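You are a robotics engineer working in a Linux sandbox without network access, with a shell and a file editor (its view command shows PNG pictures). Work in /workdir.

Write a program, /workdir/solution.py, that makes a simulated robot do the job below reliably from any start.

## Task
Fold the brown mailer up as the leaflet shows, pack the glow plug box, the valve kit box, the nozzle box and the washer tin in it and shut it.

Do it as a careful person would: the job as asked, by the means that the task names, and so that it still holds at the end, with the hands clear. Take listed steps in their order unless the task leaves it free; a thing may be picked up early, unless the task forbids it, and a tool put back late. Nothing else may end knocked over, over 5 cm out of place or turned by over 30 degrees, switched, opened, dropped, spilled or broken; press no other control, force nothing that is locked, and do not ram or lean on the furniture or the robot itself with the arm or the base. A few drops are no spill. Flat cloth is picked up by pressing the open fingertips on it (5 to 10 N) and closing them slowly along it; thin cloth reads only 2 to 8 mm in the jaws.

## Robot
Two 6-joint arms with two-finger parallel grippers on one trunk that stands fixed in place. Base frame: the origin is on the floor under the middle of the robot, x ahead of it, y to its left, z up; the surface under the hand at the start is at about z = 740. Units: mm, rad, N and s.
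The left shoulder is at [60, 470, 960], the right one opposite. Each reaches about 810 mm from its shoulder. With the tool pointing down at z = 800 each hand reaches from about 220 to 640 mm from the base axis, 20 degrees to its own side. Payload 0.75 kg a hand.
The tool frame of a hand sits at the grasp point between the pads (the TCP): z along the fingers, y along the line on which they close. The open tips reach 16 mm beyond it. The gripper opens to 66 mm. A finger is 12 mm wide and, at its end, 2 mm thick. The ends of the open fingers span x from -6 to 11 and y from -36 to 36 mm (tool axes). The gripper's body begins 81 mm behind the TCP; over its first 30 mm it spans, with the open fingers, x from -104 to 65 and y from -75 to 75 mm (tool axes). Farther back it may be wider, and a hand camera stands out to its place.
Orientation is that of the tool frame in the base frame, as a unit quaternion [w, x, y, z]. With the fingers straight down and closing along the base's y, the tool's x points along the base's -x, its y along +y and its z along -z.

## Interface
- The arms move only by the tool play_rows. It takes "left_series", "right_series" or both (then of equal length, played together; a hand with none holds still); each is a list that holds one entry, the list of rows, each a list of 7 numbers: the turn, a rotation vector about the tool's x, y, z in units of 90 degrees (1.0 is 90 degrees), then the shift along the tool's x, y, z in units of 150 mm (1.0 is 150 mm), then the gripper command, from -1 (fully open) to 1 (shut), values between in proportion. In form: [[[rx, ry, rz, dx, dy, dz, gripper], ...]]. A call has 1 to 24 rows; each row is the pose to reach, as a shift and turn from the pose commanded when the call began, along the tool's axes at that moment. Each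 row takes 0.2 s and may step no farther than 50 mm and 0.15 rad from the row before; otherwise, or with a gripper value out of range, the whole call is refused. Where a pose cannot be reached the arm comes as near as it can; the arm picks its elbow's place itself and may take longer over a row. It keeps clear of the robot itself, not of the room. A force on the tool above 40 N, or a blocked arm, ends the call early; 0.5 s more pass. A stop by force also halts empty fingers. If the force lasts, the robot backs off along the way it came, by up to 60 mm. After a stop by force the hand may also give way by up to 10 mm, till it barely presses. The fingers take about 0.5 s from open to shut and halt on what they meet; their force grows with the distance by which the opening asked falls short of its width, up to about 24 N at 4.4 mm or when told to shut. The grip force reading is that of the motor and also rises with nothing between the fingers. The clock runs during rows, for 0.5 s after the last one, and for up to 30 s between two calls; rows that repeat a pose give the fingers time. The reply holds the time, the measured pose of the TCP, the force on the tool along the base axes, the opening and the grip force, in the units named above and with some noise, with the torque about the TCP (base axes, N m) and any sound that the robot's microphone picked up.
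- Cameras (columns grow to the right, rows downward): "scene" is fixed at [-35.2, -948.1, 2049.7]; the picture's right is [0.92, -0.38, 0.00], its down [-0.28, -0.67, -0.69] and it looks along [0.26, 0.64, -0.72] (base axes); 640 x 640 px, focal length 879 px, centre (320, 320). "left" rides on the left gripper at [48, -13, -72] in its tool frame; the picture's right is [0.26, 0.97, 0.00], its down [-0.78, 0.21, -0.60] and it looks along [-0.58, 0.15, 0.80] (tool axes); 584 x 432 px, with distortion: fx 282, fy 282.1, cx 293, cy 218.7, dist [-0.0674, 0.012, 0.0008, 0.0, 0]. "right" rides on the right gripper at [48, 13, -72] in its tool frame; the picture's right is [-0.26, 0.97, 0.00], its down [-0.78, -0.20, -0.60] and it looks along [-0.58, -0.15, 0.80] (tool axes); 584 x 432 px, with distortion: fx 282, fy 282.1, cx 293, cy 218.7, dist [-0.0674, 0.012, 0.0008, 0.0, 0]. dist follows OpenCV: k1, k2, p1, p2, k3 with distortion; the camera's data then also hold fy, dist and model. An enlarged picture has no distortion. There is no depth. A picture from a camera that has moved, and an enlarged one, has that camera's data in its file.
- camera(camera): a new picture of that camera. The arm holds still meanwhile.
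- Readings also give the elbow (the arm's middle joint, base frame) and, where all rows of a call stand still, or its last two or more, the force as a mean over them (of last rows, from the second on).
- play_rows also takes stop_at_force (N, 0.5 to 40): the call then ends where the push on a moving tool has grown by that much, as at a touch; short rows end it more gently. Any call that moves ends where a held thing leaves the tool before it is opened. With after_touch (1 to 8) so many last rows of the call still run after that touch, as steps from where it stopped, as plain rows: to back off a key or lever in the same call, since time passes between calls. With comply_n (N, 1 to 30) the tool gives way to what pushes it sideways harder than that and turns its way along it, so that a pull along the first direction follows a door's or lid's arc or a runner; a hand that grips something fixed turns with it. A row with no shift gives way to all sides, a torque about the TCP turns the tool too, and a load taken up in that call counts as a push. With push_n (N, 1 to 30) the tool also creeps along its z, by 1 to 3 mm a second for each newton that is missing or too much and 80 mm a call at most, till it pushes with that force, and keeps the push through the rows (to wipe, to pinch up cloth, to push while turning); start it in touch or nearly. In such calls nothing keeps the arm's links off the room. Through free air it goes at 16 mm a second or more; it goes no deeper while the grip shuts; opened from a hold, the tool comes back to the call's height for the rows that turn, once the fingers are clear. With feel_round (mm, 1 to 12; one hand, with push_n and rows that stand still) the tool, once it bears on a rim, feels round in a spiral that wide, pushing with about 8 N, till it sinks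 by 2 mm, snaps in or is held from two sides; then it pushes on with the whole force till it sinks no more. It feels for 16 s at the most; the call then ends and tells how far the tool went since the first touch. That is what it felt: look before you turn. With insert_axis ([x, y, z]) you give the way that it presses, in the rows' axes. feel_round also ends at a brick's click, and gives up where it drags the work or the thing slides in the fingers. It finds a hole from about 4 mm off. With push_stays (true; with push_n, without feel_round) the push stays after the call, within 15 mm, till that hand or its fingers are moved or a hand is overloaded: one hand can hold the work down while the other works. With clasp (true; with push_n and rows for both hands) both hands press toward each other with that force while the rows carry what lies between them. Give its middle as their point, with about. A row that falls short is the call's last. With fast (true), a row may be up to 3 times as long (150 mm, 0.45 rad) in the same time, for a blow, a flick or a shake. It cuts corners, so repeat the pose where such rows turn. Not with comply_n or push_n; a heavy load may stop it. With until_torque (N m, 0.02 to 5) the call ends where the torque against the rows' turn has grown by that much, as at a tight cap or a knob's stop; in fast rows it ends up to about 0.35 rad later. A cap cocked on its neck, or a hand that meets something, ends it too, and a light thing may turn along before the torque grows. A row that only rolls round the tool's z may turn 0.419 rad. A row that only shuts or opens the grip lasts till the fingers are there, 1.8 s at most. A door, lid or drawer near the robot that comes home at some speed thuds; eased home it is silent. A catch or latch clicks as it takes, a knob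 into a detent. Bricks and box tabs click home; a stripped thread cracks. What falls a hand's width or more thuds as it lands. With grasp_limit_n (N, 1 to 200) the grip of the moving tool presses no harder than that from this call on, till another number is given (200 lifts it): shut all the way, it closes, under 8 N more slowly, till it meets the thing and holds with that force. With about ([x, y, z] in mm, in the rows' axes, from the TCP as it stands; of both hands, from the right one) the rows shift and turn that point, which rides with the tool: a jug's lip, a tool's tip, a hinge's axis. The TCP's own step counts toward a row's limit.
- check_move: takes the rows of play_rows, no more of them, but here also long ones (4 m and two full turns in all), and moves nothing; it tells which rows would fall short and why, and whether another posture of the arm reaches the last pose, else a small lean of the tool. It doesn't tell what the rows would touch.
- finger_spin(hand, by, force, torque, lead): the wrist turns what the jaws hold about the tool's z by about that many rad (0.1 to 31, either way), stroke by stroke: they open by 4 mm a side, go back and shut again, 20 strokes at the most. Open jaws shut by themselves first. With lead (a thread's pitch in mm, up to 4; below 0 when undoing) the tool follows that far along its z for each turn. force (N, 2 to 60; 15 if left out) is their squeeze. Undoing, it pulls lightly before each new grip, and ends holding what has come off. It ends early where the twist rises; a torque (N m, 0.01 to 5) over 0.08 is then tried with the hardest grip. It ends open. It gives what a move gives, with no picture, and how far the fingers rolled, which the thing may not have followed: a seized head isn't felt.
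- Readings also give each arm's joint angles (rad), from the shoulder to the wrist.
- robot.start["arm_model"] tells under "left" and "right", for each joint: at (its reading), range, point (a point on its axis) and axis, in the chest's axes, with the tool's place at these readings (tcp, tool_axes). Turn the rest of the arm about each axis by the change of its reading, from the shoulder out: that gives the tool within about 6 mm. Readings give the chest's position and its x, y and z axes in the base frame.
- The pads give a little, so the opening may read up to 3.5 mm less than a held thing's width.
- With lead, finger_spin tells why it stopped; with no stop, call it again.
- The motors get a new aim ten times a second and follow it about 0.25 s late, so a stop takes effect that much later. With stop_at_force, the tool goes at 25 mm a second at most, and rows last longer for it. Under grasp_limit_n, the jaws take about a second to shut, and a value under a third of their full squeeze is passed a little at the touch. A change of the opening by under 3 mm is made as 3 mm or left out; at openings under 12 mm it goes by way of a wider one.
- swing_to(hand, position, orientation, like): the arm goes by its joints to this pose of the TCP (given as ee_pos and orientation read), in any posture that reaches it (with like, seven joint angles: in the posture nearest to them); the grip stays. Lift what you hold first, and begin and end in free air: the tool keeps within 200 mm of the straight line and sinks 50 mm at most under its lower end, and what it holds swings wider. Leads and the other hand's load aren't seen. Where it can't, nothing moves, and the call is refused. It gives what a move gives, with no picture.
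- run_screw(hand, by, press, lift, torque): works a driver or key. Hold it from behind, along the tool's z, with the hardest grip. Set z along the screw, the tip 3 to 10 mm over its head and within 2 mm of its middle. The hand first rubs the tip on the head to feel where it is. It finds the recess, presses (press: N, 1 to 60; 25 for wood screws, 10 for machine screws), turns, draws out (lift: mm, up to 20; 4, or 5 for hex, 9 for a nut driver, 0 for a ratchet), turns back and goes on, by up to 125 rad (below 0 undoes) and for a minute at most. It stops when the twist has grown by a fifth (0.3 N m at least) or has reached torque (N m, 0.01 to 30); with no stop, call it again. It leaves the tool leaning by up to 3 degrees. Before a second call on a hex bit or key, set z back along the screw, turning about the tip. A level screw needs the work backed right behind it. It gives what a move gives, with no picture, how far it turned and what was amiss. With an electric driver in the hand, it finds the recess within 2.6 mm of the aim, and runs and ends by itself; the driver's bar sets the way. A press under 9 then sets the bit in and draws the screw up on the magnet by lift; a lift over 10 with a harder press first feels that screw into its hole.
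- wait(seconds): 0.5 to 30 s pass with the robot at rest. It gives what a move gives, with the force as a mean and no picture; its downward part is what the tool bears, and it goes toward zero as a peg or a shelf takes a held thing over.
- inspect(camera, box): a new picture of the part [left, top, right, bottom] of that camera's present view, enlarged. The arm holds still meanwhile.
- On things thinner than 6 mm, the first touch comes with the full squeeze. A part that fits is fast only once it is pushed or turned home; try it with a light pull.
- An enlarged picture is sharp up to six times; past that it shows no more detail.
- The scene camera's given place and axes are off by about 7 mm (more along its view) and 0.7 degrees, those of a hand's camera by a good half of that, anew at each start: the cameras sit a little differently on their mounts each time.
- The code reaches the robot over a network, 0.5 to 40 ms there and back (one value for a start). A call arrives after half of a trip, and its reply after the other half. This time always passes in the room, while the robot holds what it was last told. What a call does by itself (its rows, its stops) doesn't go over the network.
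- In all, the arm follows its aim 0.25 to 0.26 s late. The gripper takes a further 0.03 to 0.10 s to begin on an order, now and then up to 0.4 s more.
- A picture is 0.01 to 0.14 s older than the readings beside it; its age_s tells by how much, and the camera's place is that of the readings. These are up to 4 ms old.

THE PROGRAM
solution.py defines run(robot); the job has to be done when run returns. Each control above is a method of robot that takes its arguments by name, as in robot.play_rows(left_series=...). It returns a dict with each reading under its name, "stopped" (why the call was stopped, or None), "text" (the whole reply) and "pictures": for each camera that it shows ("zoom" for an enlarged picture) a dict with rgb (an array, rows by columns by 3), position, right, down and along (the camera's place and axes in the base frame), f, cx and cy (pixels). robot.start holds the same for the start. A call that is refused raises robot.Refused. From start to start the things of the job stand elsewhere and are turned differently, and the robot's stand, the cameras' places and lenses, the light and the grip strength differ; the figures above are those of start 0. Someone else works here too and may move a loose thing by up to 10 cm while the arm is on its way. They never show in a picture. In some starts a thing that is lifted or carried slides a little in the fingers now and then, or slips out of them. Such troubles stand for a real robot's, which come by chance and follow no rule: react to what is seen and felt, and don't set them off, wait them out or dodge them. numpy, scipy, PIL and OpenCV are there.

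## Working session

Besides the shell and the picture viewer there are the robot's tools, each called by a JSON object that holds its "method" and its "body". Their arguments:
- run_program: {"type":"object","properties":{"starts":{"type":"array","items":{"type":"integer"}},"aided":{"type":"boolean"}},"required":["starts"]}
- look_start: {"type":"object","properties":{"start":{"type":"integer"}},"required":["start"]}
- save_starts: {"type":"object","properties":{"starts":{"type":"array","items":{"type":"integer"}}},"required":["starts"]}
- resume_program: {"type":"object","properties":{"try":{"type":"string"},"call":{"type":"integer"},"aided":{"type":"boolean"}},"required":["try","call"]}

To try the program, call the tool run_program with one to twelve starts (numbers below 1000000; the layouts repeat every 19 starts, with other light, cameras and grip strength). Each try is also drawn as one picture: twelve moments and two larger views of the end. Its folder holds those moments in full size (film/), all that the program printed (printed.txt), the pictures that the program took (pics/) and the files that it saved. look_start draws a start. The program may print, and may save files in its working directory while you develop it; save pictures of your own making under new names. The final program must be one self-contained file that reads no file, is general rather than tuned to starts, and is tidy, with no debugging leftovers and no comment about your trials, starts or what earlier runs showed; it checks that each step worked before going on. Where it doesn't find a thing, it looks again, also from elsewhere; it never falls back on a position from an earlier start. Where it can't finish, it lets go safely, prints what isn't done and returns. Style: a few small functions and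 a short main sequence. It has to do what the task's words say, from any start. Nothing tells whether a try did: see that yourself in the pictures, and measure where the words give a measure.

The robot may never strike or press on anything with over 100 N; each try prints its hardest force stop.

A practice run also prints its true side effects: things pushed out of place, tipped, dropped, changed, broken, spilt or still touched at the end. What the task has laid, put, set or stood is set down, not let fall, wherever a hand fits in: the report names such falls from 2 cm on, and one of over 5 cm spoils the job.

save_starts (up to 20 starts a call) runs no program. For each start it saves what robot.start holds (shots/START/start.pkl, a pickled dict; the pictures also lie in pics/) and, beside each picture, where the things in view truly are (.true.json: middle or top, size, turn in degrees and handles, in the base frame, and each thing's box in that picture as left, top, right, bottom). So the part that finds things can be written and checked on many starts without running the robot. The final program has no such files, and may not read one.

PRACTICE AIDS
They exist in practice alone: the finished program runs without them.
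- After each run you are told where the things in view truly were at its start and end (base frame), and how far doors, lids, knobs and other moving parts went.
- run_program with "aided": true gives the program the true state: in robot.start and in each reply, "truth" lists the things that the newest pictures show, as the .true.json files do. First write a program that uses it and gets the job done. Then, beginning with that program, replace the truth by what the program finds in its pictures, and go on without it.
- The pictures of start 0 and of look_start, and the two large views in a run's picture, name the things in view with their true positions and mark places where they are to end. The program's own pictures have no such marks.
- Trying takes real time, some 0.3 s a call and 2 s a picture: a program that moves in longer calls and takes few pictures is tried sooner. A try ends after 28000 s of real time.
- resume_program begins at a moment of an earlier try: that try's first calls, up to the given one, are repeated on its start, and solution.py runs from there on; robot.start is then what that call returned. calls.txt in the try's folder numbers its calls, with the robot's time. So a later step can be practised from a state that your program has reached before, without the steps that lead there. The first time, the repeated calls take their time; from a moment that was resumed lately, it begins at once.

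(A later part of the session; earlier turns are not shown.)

```bash
cd /workdir/dev; cat plan.py fold.py
```

```text
def block(near, far, step):
    """Points on a tapered block given by two rectangles (z, x from, x to, y from, y to)."""
    points = []
    for f in np.linspace(0, 1, int(abs(far[0] - near[0]) / step) + 2):
        z, x0, x1, y0, y1 = vec(*near) * (1 - f) + vec(*far) * f
        xs, ys = (np.linspace(a, b, int((b - a) / step) + 2) for a, b in ((x0, x1), (y0, y1)))
        points += [(x, y, z) for x in xs for y in ys if (f in (0, 1)) + (x in (x0, x1)) + (y in (y0, y1)) > 1]
    return np.array(points)


JAW = np.vstack([block((0, -5, 5, 0, 2.4), (-62, -28, 20, 5, 27), 4.5), block((-68, -30, 25, 5, 27), (-88, -22, 17, 5, 27), 12)])
BODY = np.vstack([block((z0, *span), (z1, *span), 16) for z0, z1, *span in (
    (-88, -115, -22, 17, -75, 75), (-87, -108, 30, 61, -25, 25), (-113, -265, -40, 25, -30, 30), (-112, -153, -115, -50, -24, 24))])
HANDS = np.array([hand(lean, toward, spin) for lean in (0, 14, 28, 40, 50, 62, 75) for toward in range(0, 360 if lean else 1, 20 if lean > 20 else 45)
                  for spin in range(0, 360, 15)])


def jaws(gap):
    return np.vstack([(JAW + vec(0, gap / 2, 0)) * (1, s, 1) for s in (1, -1)])


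def placed(points, p, R):
    return np.asarray(p)[..., None, :] + points @ np.swapaxes(R, -1, -2)


def off_panel(name, R, t, P):
    """How far points lie beyond a panel's outline, and how far inward of its middle plane."""
    outline, L = PANELS[name][3], ((P - t) @ R).astype("f4")
    side = np.roll(outline, -1, 0) - outline
    out = side[:, ::-1] * (1, -1) / np.linalg.norm(side, axis=1)[:, None]
    return np.max([L[..., 0] * x + L[..., 1] * y - d for (x, y), d in zip(out.tolist(), (outline * out).sum(1).tolist())], 0), L[..., 2] - 1.5


def crowding(job, arm, p, R, gap, mailer, touched=(), berth=5, every=1):
    """A cost for each pose that grows as the hand nears the room's things, the other hand and panels it is not to touch."""
    body, fingers = placed(BODY[::every], p, R), placed(jaws(gap)[::2 * every - 1], p, R)
    other = job.right if arm is job.left else job.left
    rival = cKDTree(placed(np.vstack([BODY, jaws(other.opening)[::4]]), *other.pose))
    clear = [(job.bench.headroom(body).min(-1) - 4) / 18, job.bench.headroom(fingers).min(-1) / berth + 1.2 * (berth < 6),
             rival.query(np.concatenate([body[..., ::3, :], fingers[..., ::12, :]], -2), distance_upper_bound=45)[0].min(-1) / 30 - 0.5]
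    for name, E, t in zip(NAMES, *mailer.frames()):
        if E[2, 2] < 0.99 or (E @ PANELS[name][1] + t)[2] > TABLE + 12:
            for P, room in [(body, max(18, berth))] + [(fingers, berth)] * (name not in touched):
                beyond, inward = off_panel(name, E, t, P)
                clear.append((np.hypot(beyond.clip(0), inward).min(-1) - room / 3) / room * 1.5)
    CLEAR[:] = clear
    return 4 * (1 - np.min(clear, 0).clip(-1, 1)) ** 2


def strain(q, room):
    """A cost that grows as the arm nears the limits of its joints or a straight wrist."""
    bend = q[..., 4]
    return np.max([0.2 * (bend < 0), 1 - room / 0.5, 1 - abs(bend) / 0.7, 99 * ((room < 0.08) | (abs(bend) < 0.2))], 0)


def choose(job, arm, build, options, touched=()):
    """The option that suits the arm best, with the joint angles it begins at. Each option begins with its own cost."""
    best = (6, None, None)
    for (own, *option), bend in product(sorted(options), (1, -1)):
        if own >= best[0]:
            break
        ways, mailers = build(*option)
        solved = [arm.solve(p, R, np.full(6, bend)) for p, R, *_ in ways]
        cost = own + max(strain(*s) for s in solved) + 9 * (np.abs(np.diff([q for q, _ in solved], axis=0)) > 1.3).any()
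        if cost < best[0] and (cost := cost + max(crowding(job, arm, *w[:3], m, touched) for w, m in zip(ways, mailers))) < best[0]:
            best = (cost, option, solved[0][0])
    log('choose', round(best[0], 2), best[1])
    if best[0] > 4: explain(job, arm, build, ([best[1]] if best[1] else []) + [o[1:] for o in sorted(options)[:2]], touched)
    if best[1] is None:
        raise Failed(f"the {arm.name} hand has no way to get there")
    return best[1:]


def thread(job, arm, stages, touched=()):
    """Picks one of HANDS for each stage (positions, own costs, opening, mailer), so that the arm passes easily through them all."""
    total, before, picks = np.zeros(1), None, []
    for p, own, gap, mailer in stages:
        q, room = map(np.concatenate, zip(*[arm.solve(p, HANDS, np.full(6, bend)) for bend in (1, -1)]))
        cost = np.tile(own, 2) + strain(q, room)
        index = np.flatnonzero(cost < cost.min() + 6)
        q, cost, index = q[index], cost[index], index % len(HANDS)
        once, again = np.unique(index, return_inverse=True)
        cost += crowding(job, arm, p[once], HANDS[once], gap, mailer, touched, 5, 3)[again]
        step = np.zeros((len(q), 1)) if before is None else cdist(q, before, "sqeuclidean")
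        step = total + 0.6 * step + 0.6 * step ** 2
        picks.append((index, step.argmin(1), q, cost))
        total, before = cost + step.min(1), q
    k, chosen = total.argmin(), []
    for index, back, q, cost in picks[::-1]:
        chosen.insert(0, (HANDS[index[k]], q[k], cost[k]))
        k = back[k]
    log('thread', round(total.min(), 2), [(round(float(c[2]), 1), *leaning(job, c[0])) for c in chosen])
    return total.min() / len(stages), [c[0] for c in chosen], chosen[0][1]


def go(job, arm, q):
    """Takes the hand to joint angles above the work, by the lowest clear way."""
    def path(a, b, step):
        n = int(np.abs(b - a) @ vec(18, 18, 13, 8, 8, 8) / step) + 1
        return [a + (b - a) * k / n for k in range(1, n + 1)]

    def crowded(lift):
        raised = [arm.aim - lift, q - lift]
        p, R = map(np.array, zip(*[arm.chain(a)[:2] for a in path(arm.aim, raised[0], 1) + path(*raised, 1.5) + path(raised[1], q, 1)]))
        return crowding(job, arm, p, R, 66, job.mailer, (), 25).sum() + lift[1]

    lift = min((vec(0, a, -a * b, 0, 0, 0) for a, b in ((0, 0), (0.12, 0), (0.25, 0), (0.4, 0), (0.3, 0.5), (0.55, 0.5))), key=crowded)
    rows = lambda a, b, gap=66: [(x, gap, np.zeros(3)) for x in path(a, b, 1)]
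    log('go', lift[1:3], round(crowded(lift), 1))
    job.play({arm: rows(arm.aim, arm.aim - lift, arm.gap) + rows(arm.aim - lift, q - lift) + rows(q - lift, q) + 2 * rows(q, q)})


def look(job, arm=None):
    view = job.picture(arm or job.arm)
    doubts = {name: 6 for name, angle in job.mailer.angles.items() if angle > 3}
    m, quality = fit(view, job.mailer, doubts, (24, 16, 10, 6, 4, 3, 2), (5, 5, 2, 0.008, 0.008, 0.02))
    log('look', round(quality, 2), view.matched[1].sum(), job.mailer.R.T @ (m.p - job.mailer.p), round(m.bearing - job.mailer.bearing, 1), *['%s=%.0f' % (ABBR(k), m.angles[k]) for k in doubts])
    overlay(view, m, '%03d' % job.robot.n)
    if quality > 0.5:
        job.mailer = m
    if 'scene' in DEBUG: cam(job, 'scene')


def lever(job, name, spots):
    """With one fingertip pressed down behind the crease and the other at the panel's edge, the hand rolls and raises the panel."""
    def pose(place, roll, gap=66, up=0, press=0, squeeze=0, out=0):
        (spot, spin, pitch), (p, R) = place, job.mailer.bent({name: 0}).frame(name)
        axes = Ry(-roll) @ Rx(pitch) @ Rz(spin) @ DOWN
        tip = vec(out - back, spot, 1.5 + up + abs(pitch) / 12) + gap / 2 * np.sign(axes[0, 1]) * axes[:, 1] * (1, -1, 1)
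        return p + R @ (tip + fix), R @ axes, gap - squeeze, -press * UP

    def build(most, *place):
        return ([pose(place, 0, up=60)] + [pose(place, roll, gap, 4 * (roll < 0)) for roll in (-7, most / 2, most)],
                [job.mailer.bent({name: start + most * k / 2}) for k in (0, 0, 1, 2)])

    def tips():
        (p, R), (crease, axes) = arm.pose, job.mailer.bent({name: 0}).frame(name)
        return sorted(((p + s * arm.opening / 2 * R[:, 1] - crease) @ axes for s in (1, -1)), key=lambda tip: tip[0])

    def touch(roll, up, out):
        job.move(arm, (None, None, None, np.zeros(3)), *[pose(place, roll, 66, up + z, press, out=out) for z, press in ((5, 0), (0, 0), (0, 9))], step=4, rest=1)
        return tips()

    arm, start, fix, level = job.arm, job.mailer.angles[name], np.zeros(3), 0.5
    span = width(name) * np.cos(np.radians(start)) + start / 40
    back = min(12, 62 - span - start / 12)
    gap = back + span
    options = [((50 - most + abs(skew) + abs(pitch) / 2) / 10, most, spot, spin + skew, pitch)
               for most, spot, spin, skew, pitch in product((50, 44, 38), spots, (90, -90), (0, -10, 10), (0, -8, 8, -16, 16))]
    (most, *place), like = choose(job, arm, build, options, [name])
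    go(job, arm, arm.solve(*pose(place, -2, up=25 + start)[:2], like)[0])
    look(job)
    job.move(arm, pose(place, 0, up=10, out=6))
    table = touch(-7, 5, 6)[1][2] if start < 4 else None
    for _ in range(3):
        miss = touch(5, 0, 0)[0][0] + back
        if abs(miss) < 1.3 + start / 20:
            break
        fix[0] -= miss
    job.move(arm, pose(place, 3, press=24), pose(place, level, press=24), step=4, rest=1)
    for _ in range(3 * (start < 4)):
        height = tips()[1][2] - table; log('lifter', np.array([miss, level, height]))
        if 0.2 < height < 1.3:
            break
        level += 0.75 - height
        job.move(arm, pose(place, level, press=24), rest=1)
    job.move(arm, pose(place, level, gap, 0, 24, 7), step=2, rest=3, grasp_limit_n=8); dbg(job, 'shut')
    job.move(arm, *[pose(place, roll, gap, 0, 24, 7) for roll in np.linspace(0, most, 13)[1:]], step=8, rest=2); dbg(job, 'peak')
    job.move(arm, pose(place, most / 2, gap, 0, 12), pose(place, most / 2, press=6), rest=1, step=10, grasp_limit_n=200)
    job.move(arm, pose(place, most / 4), pose(place, 0, up=8), pose(place, 0, up=62))


def hold(job, x, y, force=27):
    """The helping hand presses its shut fingers on a flat part, leaning away from the work."""
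    arm = job.right
    p = job.mailer.at(x, y, 3) + UP * (np.abs(HANDS[:, 2]) @ (5, 2.4, 0))[:, None]
    own = 1 + HANDS[..., 2] @ job.mailer.R[:, 1] * np.sign(y)
    cost, (_, R), like = thread(job, arm, [(p + UP * up, own, 0, job.mailer) for up in (80, 0)])
    p = job.mailer.at(x, y, 3 + np.abs(R[2]) @ (5, 2.4, 0))
    go(job, arm, arm.solve(p + 80 * UP, R, like)[0])
    look(job, arm)
    p = job.mailer.at(x, y, 3 + np.abs(R[2]) @ (5, 2.4, 0))
    job.move(arm, (None, None, 0), (), (), (p + 6 * UP,), step=20)
    job.move(arm, (p,), (p, R, 0, -force * UP), step=4, rest=1)


def let_go(job, arm):
    p, R = arm.chain(arm.aim)[:2]
    job.move(arm, (p, R, None, np.zeros(3)), (p + 3 * UP,), (p + 10 * UP,), (p + 90 * UP,))


def steps(course, size):
    """Crease angles along a course, which gives a list of angles for each crease, at most size degrees apart."""
    keys = np.array(list(course.values()), float).T
    rows = [keys[:1]] + [np.linspace(a, b, int(np.abs(b - a).max() / size) + 2)[1:] for a, b in zip(keys, keys[1:])]
    return [dict(zip(course, row)) for row in np.vstack(rows)]


def twist(job, name, grips, course, touched=()):
    """Grips a panel by its faces and takes the creases along a course. Grips are (cost, u, v, slant in the panel's plane)."""
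    def pose(angles, u, v, slant, flip, gap=0, out=0):
        p, R = job.mailer.bent(angles).frame(name)
        axes = R @ Rz(slant) @ Ry(-90) @ Rz(90 * flip)
        return p + R @ vec(u, v, 0) - out * axes[:, 2], axes, gap

    def astride(out, *grip):
        p, R, gap = pose(states[0], *grip, 36, out)
        now, then = (p + width(name) * R[:, 0] for p, R in (job.mailer.frame(name), job.mailer.bent(states[0]).frame(name)))
        return p + now - then, R, gap

    def build(*grip):
        return [astride(70, *grip), astride(0, *grip)] + [pose(s, *grip) for s in states], [job.mailer.bent(s) for s in [{}, {}] + states]

    arm, states = job.arm, steps(course, 28)
    grip, like = choose(job, arm, build, [(*g, flip) for g in grips for flip in (1, -1)], [name, *touched])
    go(job, arm, like)
    look(job)
    job.move(arm, astride(50, *grip), astride(0, *grip), step=12)
    job.move(arm, (None, None, 18), pose(states[0], *grip, 9), step=5, rest=1)
    job.move(arm, pose(states[0], *grip), rest=3, grasp_limit_n=200); log('gripped', arm.opening)
    for part in np.array_split(steps({k: v[:-1] for k, v in course.items()}, 6), PARTS[0]):
        job.move(arm, *[pose(s, *grip) for s in part], step=10); log(np.array(list(part[-1].values())))
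    job.move(arm, (), rest=5)
    job.move(arm, *[pose(s, *grip) for s in steps({k: v[-2:] for k, v in course.items()}, 9)], pose(states[-1], *grip, 20), rest=2)
    job.move(arm, pose(states[-1], *grip, 20, 70))
    job.mailer = job.mailer.bent(states[-1])


def drag(job, target):
    """Slides the mailer to a place with both fingertips pressed on its base."""
    def pose(f, x, y, lean, toward, spin, up=0, press=0):
        m = between(job.mailer, target, f)
        return m.at(x, y, 3 + up + 5 * np.sin(np.radians(lean))), m.R @ hand(lean, toward, toward + spin), 66, -press * UP

    def build(*option):
        ways = [pose(0, *option, 80)] + [pose(f, *option) for f in np.linspace(0, 1, 5)] + [pose(1, *option, 80)]
        return ways, [between(job.mailer, target, f) for f in (0, 0, 0.25, 0.5, 0.75, 1, 1)]

    arm = job.arm
    option, like = choose(job, arm, build, [(lean / 60, 0, 0, lean, toward, spin) for lean in (0, 12, 24) for toward in range(0, 360, 30) for spin in (0, 180)])
    go(job, arm, like)
    look(job)
    job.move(arm, pose(0, *option, 5))
    job.move(arm, pose(0, *option), pose(0, *option, 0, 10), step=4, rest=1)
    job.move(arm, *[pose(f, *option, 0, 10) for f in np.linspace(0, 1, 9)[1:]], step=10, rest=1)
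    let_go(job, arm)
    job.mailer = target
    look(job)


def between(a, b, f):
    return Mailer(a.p + f * (b.p - a.p), turn(f * rotvec(b.R @ a.R.T)) @ a.R, a.angles)


def against(mailer, name, u, v, R):
    """Where the shut fingers touch a panel's outer face u from its crease, or else its far edge, and how steeply they meet that edge."""
    (p, axes), far = mailer.frame(name), width(name)
    x, y, z = np.moveaxis(axes.T @ R, -1, 0)
    ahead = cross(vec(0, 1, 0), z) / (np.hypot(z[..., :1], z[..., 2:]) + 1e-6)
    half = lambda way, k: abs((x * way).sum(-1, keepdims=True)) * (5 + 0.3 * k) + abs((y * way).sum(-1, keepdims=True)) * (2.4 + 0.4 * k)
    tip, flank = (half(ahead, k) * ahead - k * z for k in (0, far - u))
    steep = np.arctan2((flank - tip)[..., 2:], (flank - tip)[..., :1]).clip(0)
    local = np.where(steep > 0, vec(far, 0, 0) - flank * (1, 0, 1), (u - tip) * (1, 0, 0) - half(UP, 0) * UP)
    return p + (local + vec(0, v, -1.5)) @ axes.T, steep[..., 0]


def sweep(job, name, spots, course, release, touched=(), dwell=3):
    """Pushes a panel's outer face along a course with the shut fingers, and eases it back to the share release of the way.

    Spots are (cost, u, v); like the creases' angles, u and v may be lists of values along the way."""
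    def state(f, spot):
        now = lambda values: np.interp(f, np.linspace(0, 1, np.size(values)), np.ravel(values))
        return job.mailer.bent({k: now(v) for k, v in course.items()}), name, *map(now, spot)

    def stage(m, *spot):
        p, steep = against(m, *spot, HANDS)
        near = [off_panel(k, E, t, placed(jaws(0), p, HANDS)) for k, E, t in zip(NAMES, *m.frames()) if k in (name, *touched)]
        return p, steep + np.max([np.minimum(inward + 1.5, -beyond).max(-1) for beyond, inward in near], 0).clip(0) / 3, 0, m

    def route(own, *spot):
        cost, hands, like = thread(job, arm, [stage(*state(f, spot)) for f in keys], [name, *touched])
        return own + cost, spot, Slerp(keys, Rotation.from_matrix(hands)), like

    def pose(f, off=0, out=0):
        R, (m, *rest) = hands(f).as_matrix(), state(f, spot)
        return against(m, *rest, R)[0] - off * m.frame(name)[1][:, 2] * (1, 1, 0) - out * R[:, 2], R, 0

    arm, span = job.arm, sum(np.abs(np.diff(v)).sum() for v in course.values())
    keys, fine = (np.linspace(0, 1, int(span / size) + 2) for size in (28, 6))
    cost, spot, hands, like = min((route(*s) for s in spots), key=lambda r: r[0])
    if cost > 4:
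        raise Failed(f"the {arm.name} hand has no way to fold the {name}")
    go(job, arm, arm.solve(*pose(0, 4, 70)[:2], like)[0])
    look(job)
    job.move(arm, pose(0, 4, 70), (), (), (), pose(0, 4), step=12)
    for part in np.array_split(fine, PARTS[0]):
        job.move(arm, *map(pose, part), step=15); dbg(job, 'sweep')
        if 'parts' in DEBUG: zoom(job, job.mailer.at(0, 70, 40), 260); show(job, '')
    job.take(job.robot.wait(seconds=dwell)); zoom(job, job.mailer.at(0, 30, 40), 400); show(job, 'peak')
    if release < 1: job.move(arm, *map(pose, fine[fine > release][::-1]), pose(release, 4), pose(release, 4, 70), step=20)


def roll_over(job, side):
    """One finger bends the inner wall over the ears while the other backs the outer wall, till the two walls are pinched together."""
    def state(row):
        return job.mailer.bent(dict(zip(names, row)))

    def pose(row, v, pitch, flip, out=0):
        (p, R), (foot, wall) = state(row).frame(names[2]), state(row).frame(names[0])
        axes = job.mailer.R @ Rz(90 if side == "L" else -90) @ Ry(row[4]) @ Rx(pitch)
        across = axes[:, 0]
        tip = p + R @ vec(row[3], v, -1.5 + 2.4 * min(0, R[:, 2] @ across))
        gap = min(66, ((tip - foot) @ wall[:, 2] + 1.5) / max(0.01, -wall[:, 2] @ across))
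        return tip + across * gap / 2 + out * axes[:, 2], axes @ Rz(90 * flip) @ DOWN, gap

    def build(*option):
        return [pose(course[0], *option, 50)] + [pose(row, *option) for row in course], [job.mailer, *map(state, course)]

    arm, names = job.arm, [part + side for part in ("outer", "top", "inner")]
    course = np.array([(job.mailer.angles[names[0]] - 8, 4, job.mailer.angles[names[2]], 38, 40), (62, 6, 52, 38, 40), (88, 8, 62, 38, 42),
                       (90, 20, 72, 40, 36), (90, 45, 80, 42, 20), (90, 65, 90, 44, 8), (90, 85, 93, 44, 0)])
    option, like = choose(job, arm, build, [(abs(v) / 30 + abs(pitch) / 30, v, pitch, flip) for v, pitch, flip in
                                            product((0, -12, 12), (0, -10, 10, -20, 20, -30, 30), (1, -1))], names + ["front ear" + side, "back ear" + side])
    go(job, arm, like)
    look(job)
    job.move(arm, pose(course[0], *option), step=15)
    fine = np.vstack([np.linspace(a, b, 6)[1:] for a, b in zip(course, course[1:])])
    for part in np.array_split(fine, PARTS[0]):
        job.move(arm, *[pose(row, *option) for row in part], step=10)
        if 'parts' in DEBUG: zoom(job, job.mailer.at(0, 70, 40), 260); show(job, '')
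    job.move(arm, (None, None, 0), rest=3); show(job, 'pinch')
    job.move(arm, (None, None, 0, -25 * UP), rest=3); show(job, 'down')
    job.move(arm, (None, None, 0, 0 * UP), (None, None, 40), rest=2)
    job.move(arm, (*pose(course[-1], *option, 80)[:2], 66))
    job.mailer = state((90, 90, 90))
```

```bash
cd /workdir/dev; cat see.py job.py
```

```text
def panels():
    """The blank's panels: parent, a point on the crease, the way from the crease to the far edge, and the outline."""
    def both(half):
        return half + [(x, -y) for x, y in half[::-1]]

    found = {"base": (None, (0, 0), (1, 0), both([(-54, 93), (54, 93)])),
             "front": ("base", (-54, 0), (-1, 0), both([(-112, 11), (-112, 91), (-54, 91)])),
             "back": ("base", (54, 0), (1, 0), both([(54, 91), (112, 91)])),
             "lid": ("back", (112, 0), (1, 0), both([(112, 83), (217, 83)])),
             "flap": ("lid", (217, 0), (1, 0), both([(217, 78), (250, 78), (263, 73), (268.5, 60)]))}
    ear = [(57, 90), (57, 141.5), (94, 141.5), (108, 116), (109.5, 90)]
    for s, side in ((1, "L"), (-1, "R")):
        for name, parent, x, y, outline in (
                ("front ear", "front", -83, 90, [(-x, y) for x, y in ear]), ("back ear", "back", 83, 90, ear),
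                ("wing", "lid", 175, 82, [(113, 82), (121, 101), (132, 113), (145, 124), (158, 132), (193, 132), (209.5, 82)]),
                ("outer", "base", 0, 93, [(-55.5, 93), (-55.5, 151), (55.5, 151), (55.5, 93)]),
                ("top", "outer" + side, 0, 151, [(-55.5, 151), (-52, 158), (52, 158), (55.5, 151)]),
                ("inner", "top" + side, 0, 158, [(-51.5, 158), (-49, 216.5), (49, 216.5), (51.5, 158)])):
            found[name + side] = (parent, (x, s * y), (0, s), [(x, s * y) for x, y in outline])
    return {name: (parent, vec(*at, 1.5), vec(*way, 0), cv2.convexHull(np.array(outline, "f4"))[:, 0].astype(float))
            for name, (parent, at, way, outline) in found.items()}


def rims(step=4):
    """Points along every panel's outline, with the outward direction and the panel's number."""
    rows = []
    for k, (_, _, _, outline) in enumerate(PANELS.values()):
        for a, b in zip(outline, np.roll(outline, -1, 0)):
            length = np.linalg.norm(b - a)
            t, n = (b - a) / length, max(1, int((length - 3) / step))
            rows += [(*(a + t * (1.5 + f * (length - 3))), 1.5, t[1], -t[0], 0, k) for f in (np.arange(n) + 0.5) / n]
    rows = np.array(rows)
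    x, y = np.abs(rows[:, :2]).T
    rows = rows[~((rows[:, 0] < -111) & (y < 13) | (y > 216) & (x > 15) & (x < 41))]
    return rows[:, :3], rows[:, 3:6], rows[:, 6].astype(int)


PANELS = panels()
NAMES = list(PANELS)
RIM, RIM_OUT, RIM_PANEL = rims()


def width(name):
    """How far a panel reaches from its crease."""
    _, at, way, outline = PANELS[name]
    return ((outline - at[:2]) @ way[:2]).max()


class Mailer:
    """The place and axes of the mailer's base and the angle of each crease."""

    def __init__(self, p, R, angles=None):
        self.p, self.R, self.angles = p, R, dict(angles or dict.fromkeys(NAMES, 0.0))

    @property
    def bearing(self):
        return np.degrees(np.arctan2(self.R[1, 0], self.R[0, 0]))

    def at(self, x, y, z=0.0):
        return self.p + self.R @ vec(x, y, z)

    def bent(self, angles):
        return Mailer(self.p, self.R, {**self.angles, **angles})

    def frames(self):
        """For each panel the turn and shift that take it from the flat blank into the room."""
        found = {"base": (self.R, self.at(0, 0))}
        folds = turn([cross(way, UP) * np.radians(self.angles[name]) for name, (_, _, way, _) in PANELS.items()])
        for E, (name, (parent, crease, _, _)) in zip(folds[1:], list(PANELS.items())[1:]):
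            R, t = found[parent]
            found[name] = (R @ E, t + R @ (crease - E @ crease))
        return np.array([f[0] for f in found.values()]), np.array([f[1] for f in found.values()])

    def frame(self, name):
        """A panel's point on its crease and its axes: away from the crease, along it, and out of the inner face."""
        parent, at, way, _ = PANELS[name]
        R, t = (a[NAMES.index(name)] for a in self.frames())
        return R @ at + t, R @ np.c_[way, cross(UP, way), UP]

    def rim(self, eye):
        """The outline points on the faces turned to the eye, their outward directions and the faces' normals."""
        R, t = (a[RIM_PANEL] for a in self.frames())
        P, normal = np.einsum("nij,nj->ni", R, RIM) + t, R[:, :, 2]
        normal = normal * np.sign(((eye - P) * normal).sum(1))[:, None]
        return P + 1.5 * normal, np.einsum("nij,nj->ni", R, RIM_OUT), normal

    def meets(self, eye, P):
        """How far along the lines of sight through P the first panel lies (1 is at P)."""
        first = np.full(len(P), np.inf)
        for R, t, (_, _, _, outline) in zip(*self.frames(), PANELS.values()):
            e, d = (eye - t) @ R, (P - eye) @ R
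            f = (1.5 + 1.5 * np.sign(e[2]) - e[2]) / (d[:, 2] + 1e-9)
            hit, side = (e + f[:, None] * d)[:, None, :2] - outline, np.roll(outline, -1, 0) - outline
            inside = (side[:, 0] * hit[..., 1] - side[:, 1] * hit[..., 0] > 0).all(1) & (f > 0)
            first = np.where(inside, np.minimum(first, f), first)
        return first


class View:
    """A picture and the place it was taken from."""

    def __init__(self, picture, pose=None):
        self.picture = picture
        axes = Rotation.from_matrix(np.c_[picture["right"], picture["down"], picture["along"]]).as_matrix()
        self.p, self.R = pose or (vec(*picture["position"]), axes)
        self.rgb = cv2.GaussianBlur(picture["rgb"].astype("f4"), (0, 0), 0.7) + 8
        self.red = np.clip(np.log(self.rgb[..., 0] / self.rgb[..., 1]), -0.2, 0.25)
        glare = np.clip((self.rgb[..., 0] - 245) / 12, 0, 1) * np.clip((255 - self.rgb[..., 2]) / 25, 0, 1)
        self.red = np.where(glare > 0, np.maximum(self.red, 0.2 * glare), self.red).astype("f4")
        self.free = np.ones(self.red.shape, "f4")

    def project(self, P, pose=None):
        p, R = pose or (self.p, self.R)
        c, C = self.picture, (P - p) @ R
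        x, y = C[..., 0] / np.maximum(C[..., 2], 1), C[..., 1] / np.maximum(C[..., 2], 1)
        k1, k2, p1, p2, k3 = c.get("dist", np.zeros(5))
        r = np.minimum(x * x + y * y, 3)
        f = 1 + r * (k1 + r * (k2 + r * k3))
        x, y = x * f + 2 * p1 * x * y + p2 * (r + 2 * x * x), y * f + p1 * (r + 2 * y * y) + 2 * p2 * x * y
        return np.stack([c["cx"] + c["f"] * x - 0.5, c["cy"] + c.get("fy", c["f"]) * y - 0.5], -1)

    def hide_fingers(self, p, R, opening):
        for s in (1, -1):
            corners = p + (FINGER * vec(1, s, 1) + vec(0, s * opening / 2, 0)) @ R.T
            hull = cv2.convexHull(self.project(corners).clip(-3000, 3000).astype("i4"))
            cv2.fillConvexPoly(self.free, hull, 0)
        self.free = cv2.erode(self.free, np.ones((17, 17)))

    def chart(self, middle, half, cell, z=TABLE):
        """The pixels that show a square of the level plane z; rows run along x and columns along y."""
        g = np.arange(-half, half, cell)
        return self.project(np.stack(np.broadcast_arrays(middle[0] + g[:, None], middle[1] + g, z), -1))


def sample(image, uv):
    uv = np.asarray(uv, "f4").reshape(len(uv), -1, 2)
    return cv2.remap(image, uv[..., 0], uv[..., 1], cv2.INTER_LINEAR)


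def largest(mask):
    labels = ndimage.label(mask)[0]
    return labels == 1 + np.bincount(labels.ravel(), minlength=2)[1:].argmax()


def visible(view, mailer):
    """Which outline points can be seen, and which of them stand against something else than card."""
    P, out, normal = mailer.rim(view.p)
    ray = (P - view.p) / np.linalg.norm(P - view.p, axis=1)[:, None]
    slant = -(ray * normal).sum(1)
    seen = (sample(view.free, view.project(P))[:, 0] > 0.99) & (mailer.meets(view.p, P) > 0.985) & (slant > 0.15)
    behind = mailer.meets(view.p, P + out * (4 / np.maximum(slant, 0.4))[:, None])
    return seen & (behind > 1.04), np.isinf(behind)


def edges(view, mailer, reach):
    """Searches across the outline for the picture's edge: its pixels, their normals and how clear it is."""
    seen, clear = visible(view, mailer)
    index = np.flatnonzero(seen & (clear | (reach <= 4)))
    P, out, normal = (a[index] for a in mailer.rim(view.p))
    if len(index) < 5:
        return index, P[:, :2], P[:, :2], np.zeros(len(index))
    uv = view.project(P)
    t = view.project(P + cross(out, normal)) - uv
    n = t[:, ::-1] * (1, -1) / np.linalg.norm(t, axis=1)[:, None]
    n *= np.sign((n * (view.project(P + out) - uv)).sum(1))[:, None]
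    s = np.arange(-reach - 3.5, reach + 3.6, 0.5)
    line = uv[:, None] + s[:, None] * n[:, None]
    rgb, red, free, s = sample(view.rgb, line), sample(view.red, line), sample(view.free, line), s[7:-7]
    a, b = rgb[:, 5:-9], rgb[:, 9:-5]
    step = np.linalg.norm(a - b, axis=2) / (np.linalg.norm(rgb[:, 2:-12] + rgb[:, 12:-2], axis=2) + 100) * 2
    gate = np.where(clear[index, None], np.clip((red[:, :-14] - red[:, 14:]) / 0.2, 0, 1), 0.6)
    score = step * gate * free[:, :-14] * free[:, 14:] * (1 - 0.3 * (s / reach) ** 2)
    i, k = np.arange(len(index)), score.argmax(1).clip(1, len(s) - 2)
    bend = np.minimum(step[i, k - 1] - 2 * step[i, k] + step[i, k + 1], -1e-6)
    shift = s[k] + np.clip(0.25 * (step[i, k - 1] - step[i, k + 1]) / bend, -0.3, 0.3)
    return index, uv + shift[:, None] * n, n, np.clip(score[i, k] / 0.06 - 0.6, 0, 1)


def settle(misses, x, weight, noise):
    """A robust Gauss-Newton step on parameters of unit spread; gives them and the misses that remain."""
    e = misses(x)
    J = np.stack([(misses(x + d) - e) / 1e-3 for d in np.eye(len(x)) * 1e-3], 1)
    for _ in range(4):
        w = weight / (1 + (e / noise) ** 2) ** 2 / (2 * noise) ** 2
        d = -np.linalg.solve(J.T @ (J * w[:, None]) + np.eye(len(x)), J.T @ (w * e) + x)
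        x, e = x + d, e + J @ d
    return x, e


def fit(view, first, doubts, reaches, spread=(20, 20, 1.5, 0.005, 0.005, 0.1)):
    """Moves the mailer and the creases named in doubts (degrees) till the outline lies on the picture's edges."""
    spread = np.r_[spread, list(doubts.values())]
    x = np.zeros(len(spread))

    def model(x):
        x = x * spread
        angles = {**first.angles, **{name: first.angles[name] + d for name, d in zip(doubts, x[6:])}}
        return Mailer(first.p + x[:3], turn(x[3:6]) @ first.R, angles)

    for reach in reaches:
        index, uv, n, weight = edges(view, model(x), reach)
        x, e = settle(lambda x: ((view.project(model(x).rim(view.p)[0][index]) - uv) * n).sum(1), x, weight, max(reach / 4, 0.6))
    view.matched = (index, (weight > 0.3) & (np.abs(e) < 1.5))
    return model(x), view.matched[1].sum() / max(len(index), 60)


def fit_lens(arm, pictures):
    """Finds how the camera truly sits on the hand from the outline of the open fingers."""
    view, spread = View({**pictures[0], "rgb": np.max([p["rgb"] for p in pictures], 0)}), np.repeat([3.5, 0.005], 3)
    lines = (((-5, 0, 0), (10, 0, 0), 0.15, 0.85), ((5, 2.4, 0), (0.21, 0.4, -1), 2, 30), ((-5, 0, 0), (-0.35, 0.09, -1), 2, 30))
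    P, along = np.array([[(vec(*p) + vec(0, arm.opening / 2, 0) + k * vec(*d)) * (1, s, 1), vec(*d) * (1, s, 1)]
                         for s in (1, -1) for p, d, a, b in lines for k in np.linspace(a, b, 9)]).transpose(1, 0, 2)
    x, lens = np.zeros(6), lambda x: (arm.mount[0] + x[:3] * spread[:3], turn(x[3:] * spread[3:]) @ arm.mount[1])
    for reach in (40, 25, 15, 8, 4, 3, 2):
        uv = view.project(P, lens(x))
        n = (view.project(P + along / 10, lens(x)) - uv)[:, ::-1] * (1, -1)
        n *= (np.sign((n * (uv - uv.reshape(2, -1, 2).mean(1).repeat(27, 0))).sum(1)) / np.linalg.norm(n, axis=1))[:, None]
        s = np.arange(-reach - 1, reach + 1.1, 0.25)
        light = sample(view.rgb.max(2), uv[:, None] + s[:, None] * n[:, None])
        rise = light[:, 8:] - light[:, :-8]
        uv = uv + s[4:-4][rise.argmax(1), None] * n
        x, e = settle(lambda x: ((view.project(P, lens(x)) - uv) * n).sum(1), x, rise.max(1) > 15, max(reach / 4, 0.4))
    if (np.abs(e) < 1).mean() < 0.7:
        raise Failed(f"the {arm.name} fingers were not found in the picture")
    arm.lens = lens(x)


def search(view, mailer, middle, half, turns):
    """Where the mailer's flat parts match the red-to-green steps of the table's plane best."""
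    uv = view.chart(middle, half + 300, 4, TABLE + 3)
    chart, known = sample(view.red, uv), sample(view.free, uv)
    chart = cv2.GaussianBlur((np.where(np.abs(chart) > 0.249, 0.1, chart) * known).astype("f4"), (0, 0), 1.2)
    level, sky, best = Mailer(np.zeros(3), np.eye(3), mailer.angles), vec(0, 0, 1e5), (-np.inf,)
    P, out, _ = level.rim(sky)
    lone = np.isinf(level.meets(sky, P + 7 * out)) & (P[:, 2] < 6)
    for angle in turns:
        pattern = np.zeros((151, 151), "f4")
        for sign in (1, -1):
            np.add.at(pattern, tuple(np.round(((P - sign * 7 * out)[lone] @ Rz(angle).T)[:, :2] / 4 + 75).astype(int).T), sign)
        match = cv2.matchTemplate(chart, pattern, cv2.TM_CCORR)
        i, j = np.unravel_index(match.argmax(), match.shape)
        best = max(best, (match[i, j], middle[0] - half + 4 * i, middle[1] - half + 4 * j, angle))
    return Mailer(vec(*best[1:3], TABLE), Rz(best[3]), mailer.angles)


def hand(lean=0.0, toward=0.0, spin=0.0):
    """Tool axes: the body leans toward a bearing and, unleaned, the camera's side faces the bearing spin."""
    return turn(Rz(toward) @ vec(0, np.radians(lean), 0)) @ Rz(spin + 180) @ DOWN


class Job(Rig):
    """The robot with what it knows of the mailer."""

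    def __init__(self, robot):
        super().__init__(robot)
        self.mailer, self.arm = None, self.left

    def picture(self, arm):
        view = View(self.robot.camera(camera=arm.name)["pictures"][arm.name])
        R = view.R @ arm.mount[1].T
        arm.raw = arm.solve(view.p - R @ arm.mount[0] + arm.offset, R, arm.raw)[0]
        view.p, view.R = arm.eye(arm.q)
        view.hide_fingers(*arm.pose, arm.opening)
        return view

    def station(self, arm, target, R, distance):
        """The tip's place from which the camera has the target a little above the middle of its picture."""
        return target - R @ (arm.mount[0] + distance * arm.mount[1] @ vec(0, -0.17, 0.985))


def park(job, arm):
    job.swing(arm, vec(300, arm.side * 440, 1020), hand(0, 0, 180))


def find_mailer(job):
    for arm in job.arms:
        park(job, arm)
    for _ in range(3):
        view = View(job.robot.camera(camera="scene")["pictures"]["scene"])
        rough = search(view, Mailer(None, None), (420, 100), 400, np.arange(-180, 180, 4.0))
        mailer, quality = fit(view, rough, {}, (8, 5, 3, 2), (30, 30, 0.1, 0.012, 0.012, 0.1))
        if quality > 0.45:
            job.mailer = Mailer(mailer.p, Rz(mailer.bearing))
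            return
    raise Failed("the flat mailer was not found")


def solve_zeros(arm, sights, first):
    """Fits the joints' zero errors and the mailer's place to the sights."""
    def model(x):
        return Mailer(first.p + vec(*x[6:8], 0) * 50, Rz(x[8] * 10) @ first.R, first.angles)

    def misses(x):
        mailer, out = model(x), [x]
        for raw, p, R in sights:
            p1, R1 = arm.eye(raw + x[:6] * 0.05)
            out += [(p1 + R1 @ p - mailer.at(50, 0)) / 0.8, rotvec(R1 @ R @ mailer.R.T) / 0.004]
        return np.concatenate(out)

    x = least_squares(misses, np.zeros(9), loss="soft_l1", f_scale=2).x
    arm.zero = x[:6] * 0.05
    return model(x), np.abs(misses(x)[9:]).max()


def outlooks(job, arm, count):
    """Joint angles from which the hand's camera sees the blank, as unlike each other as they can be."""
    found, target = [], job.mailer.at(50, 0)
    for lean, toward, spin, distance in product((0, 20, 38), range(0, 360, 45), range(0, 360, 20), (290, 380)):
        R = hand(lean, toward, spin)
        p = job.station(arm, target, R, distance)
        (q, room), body = arm.solve(p, R), p + BODY[::9] @ R.T
        if room > 0.15 and q[4] > 0.3 and p[2] > TABLE + 125 and 230 < body[:, 0].min() and body[:, 0].max() < target[0] + 170:
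            found.append((q, distance))
    chosen = []
    while found and len(chosen) < count:
        chosen.append(max(found, key=lambda f: min([np.linalg.norm(f[0] - q) for q in chosen or [arm.q]]) / f[1])[0])
    return sorted(chosen, key=lambda q: q[5])


def calibrate(job, arm):
    """Learns the arm's errors from pictures of the flat blank taken in several postures."""
    sights, views = [], []
    for q in outlooks(job, arm, 7):
        job.swing(arm, *arm.chain(q)[:2], q)
        view = job.picture(arm)
        views.append((view, arm.raw))
        rough = search(view, job.mailer, job.mailer.p, 140, job.mailer.bearing + np.arange(-12, 13, 1.5))
        for reaches in ((24, 16, 10, 6, 4, 3, 2), (40, 30, 24, 16, 10, 6, 4, 3, 2)):
            seen, quality = fit(view, rough, {}, reaches, (20, 20, 15, 0.06, 0.06, 0.06))
            overlay(view, seen, '%03d' % job.robot.n)
            if quality > QMIN[0]:
                sights.append((arm.raw, view.R.T @ (seen.at(50, 0) - view.p), view.R.T @ seen.R))
                if len(sights) > 2:
                    fit_lens(arm, [v.picture for v, _ in views])
                job.mailer, worst = solve_zeros(arm, sights, job.mailer)
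                log('cal', round(quality, 2), job.mailer.p, round(job.mailer.bearing, 1), round(worst, 1), arm.zero*1000)
                break
        else: log('miss', round(quality, 2))
    arm.aim = arm.q
    park(job, arm)
    for view, raw in views:
        view.p, view.R = arm.eye(raw + arm.zero)
    return [view for view, _ in views]


class Bench:
    """A map of the table round the flat blank: its near edge, how far each spot is from other things, and how high these may be."""

    def __init__(self, views, mailer):
        self.corner, seen, green, wood = mailer.p[:2] - 500, 1e-3, 0, 0
        for view in views:
            uv, middle = view.chart(mailer.p, 500, 4), view.chart(mailer.p, 50, 4)
            card = np.median(sample(view.rgb, middle)[sample(view.free, middle) > 0.99], 0)
            (r, g, b), free = np.log(sample(view.rgb, uv) / card + 1e-3).transpose(2, 0, 1), sample(view.free, uv) > 0.99
            seen = seen + free
            green = green + (free & (np.abs(g - r - 0.45) < 0.2) & (np.abs(b - g) < 0.15) & (g > -1.2))
            wood = wood + (free & (np.abs(g - r) < 0.12) & (np.abs(b - g) < 0.13) & (np.abs(g + 0.3) < 0.45))
        blank, green = np.zeros(seen.shape, "u1"), ndimage.binary_opening(green / seen > 0.5)
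        for _, _, _, outline in PANELS.values():
            cv2.fillConvexPoly(blank, np.round([(mailer.at(*p)[:2] - self.corner)[::-1] / 4 for p in outline]).astype("i4"), 1)
        near = ndimage.distance_transform_edt(1 - blank)
        bare = largest(ndimage.binary_fill_holes(ndimage.binary_closing(green | (blank > 0), iterations=3)))
        spots = np.argwhere(bare & green) * 4 + self.corner
        self.inward = min((Rz(a)[:2, 0] for a in np.arange(-40, 40, 0.5)), key=lambda n: np.ptp(np.percentile(spots @ n, [0.3, 4])))
        self.edge = np.percentile(spots @ self.inward, 0.3)
        things = ~bare & (self.support(np.indices(bare.shape).transpose(1, 2, 0) * 4 + self.corner) > 8)
        self.clear = 4 * (ndimage.distance_transform_edt(~things) - ndimage.distance_transform_edt(things))
        self.board = largest(ndimage.binary_opening(things & (wood / seen > 0.5) & (near < 40), iterations=2))
        self.height = np.where(ndimage.distance_transform_edt(~self.board) < 25, np.clip(-1.5 * self.clear, 12, 34), np.clip(25 - 1.3 * self.clear, 42, 110))

    def support(self, P):
        """How far in from the table's near edge points lie."""
        return P[..., :2] @ self.inward - self.edge

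    def read(self, grid, P):
        i = np.round((P[..., :2] - self.corner) / 4).astype(int).clip(0, len(grid) - 1)
        return grid[i[..., 0], i[..., 1]]

    def headroom(self, P):
        """How far points lie from the table, the things on it and the robot's stand."""
        z = P[..., 2] - TABLE
        return np.min([z, np.maximum(P[..., 0] - 190, z - 92), np.maximum(self.read(self.clear, P), z - self.read(self.height, P))], 0)


def get_ready(job):
    """Finds the blank, learns both arms' errors and maps the table."""
    find_mailer(job)
    views, place = calibrate(job, job.right), job.mailer.p
    more = calibrate(job, job.left)
    job.right.offset = job.mailer.p - place
    for view in views:
        view.p = view.p + job.right.offset
    job.bench = Bench(views + more, job.mailer)
```

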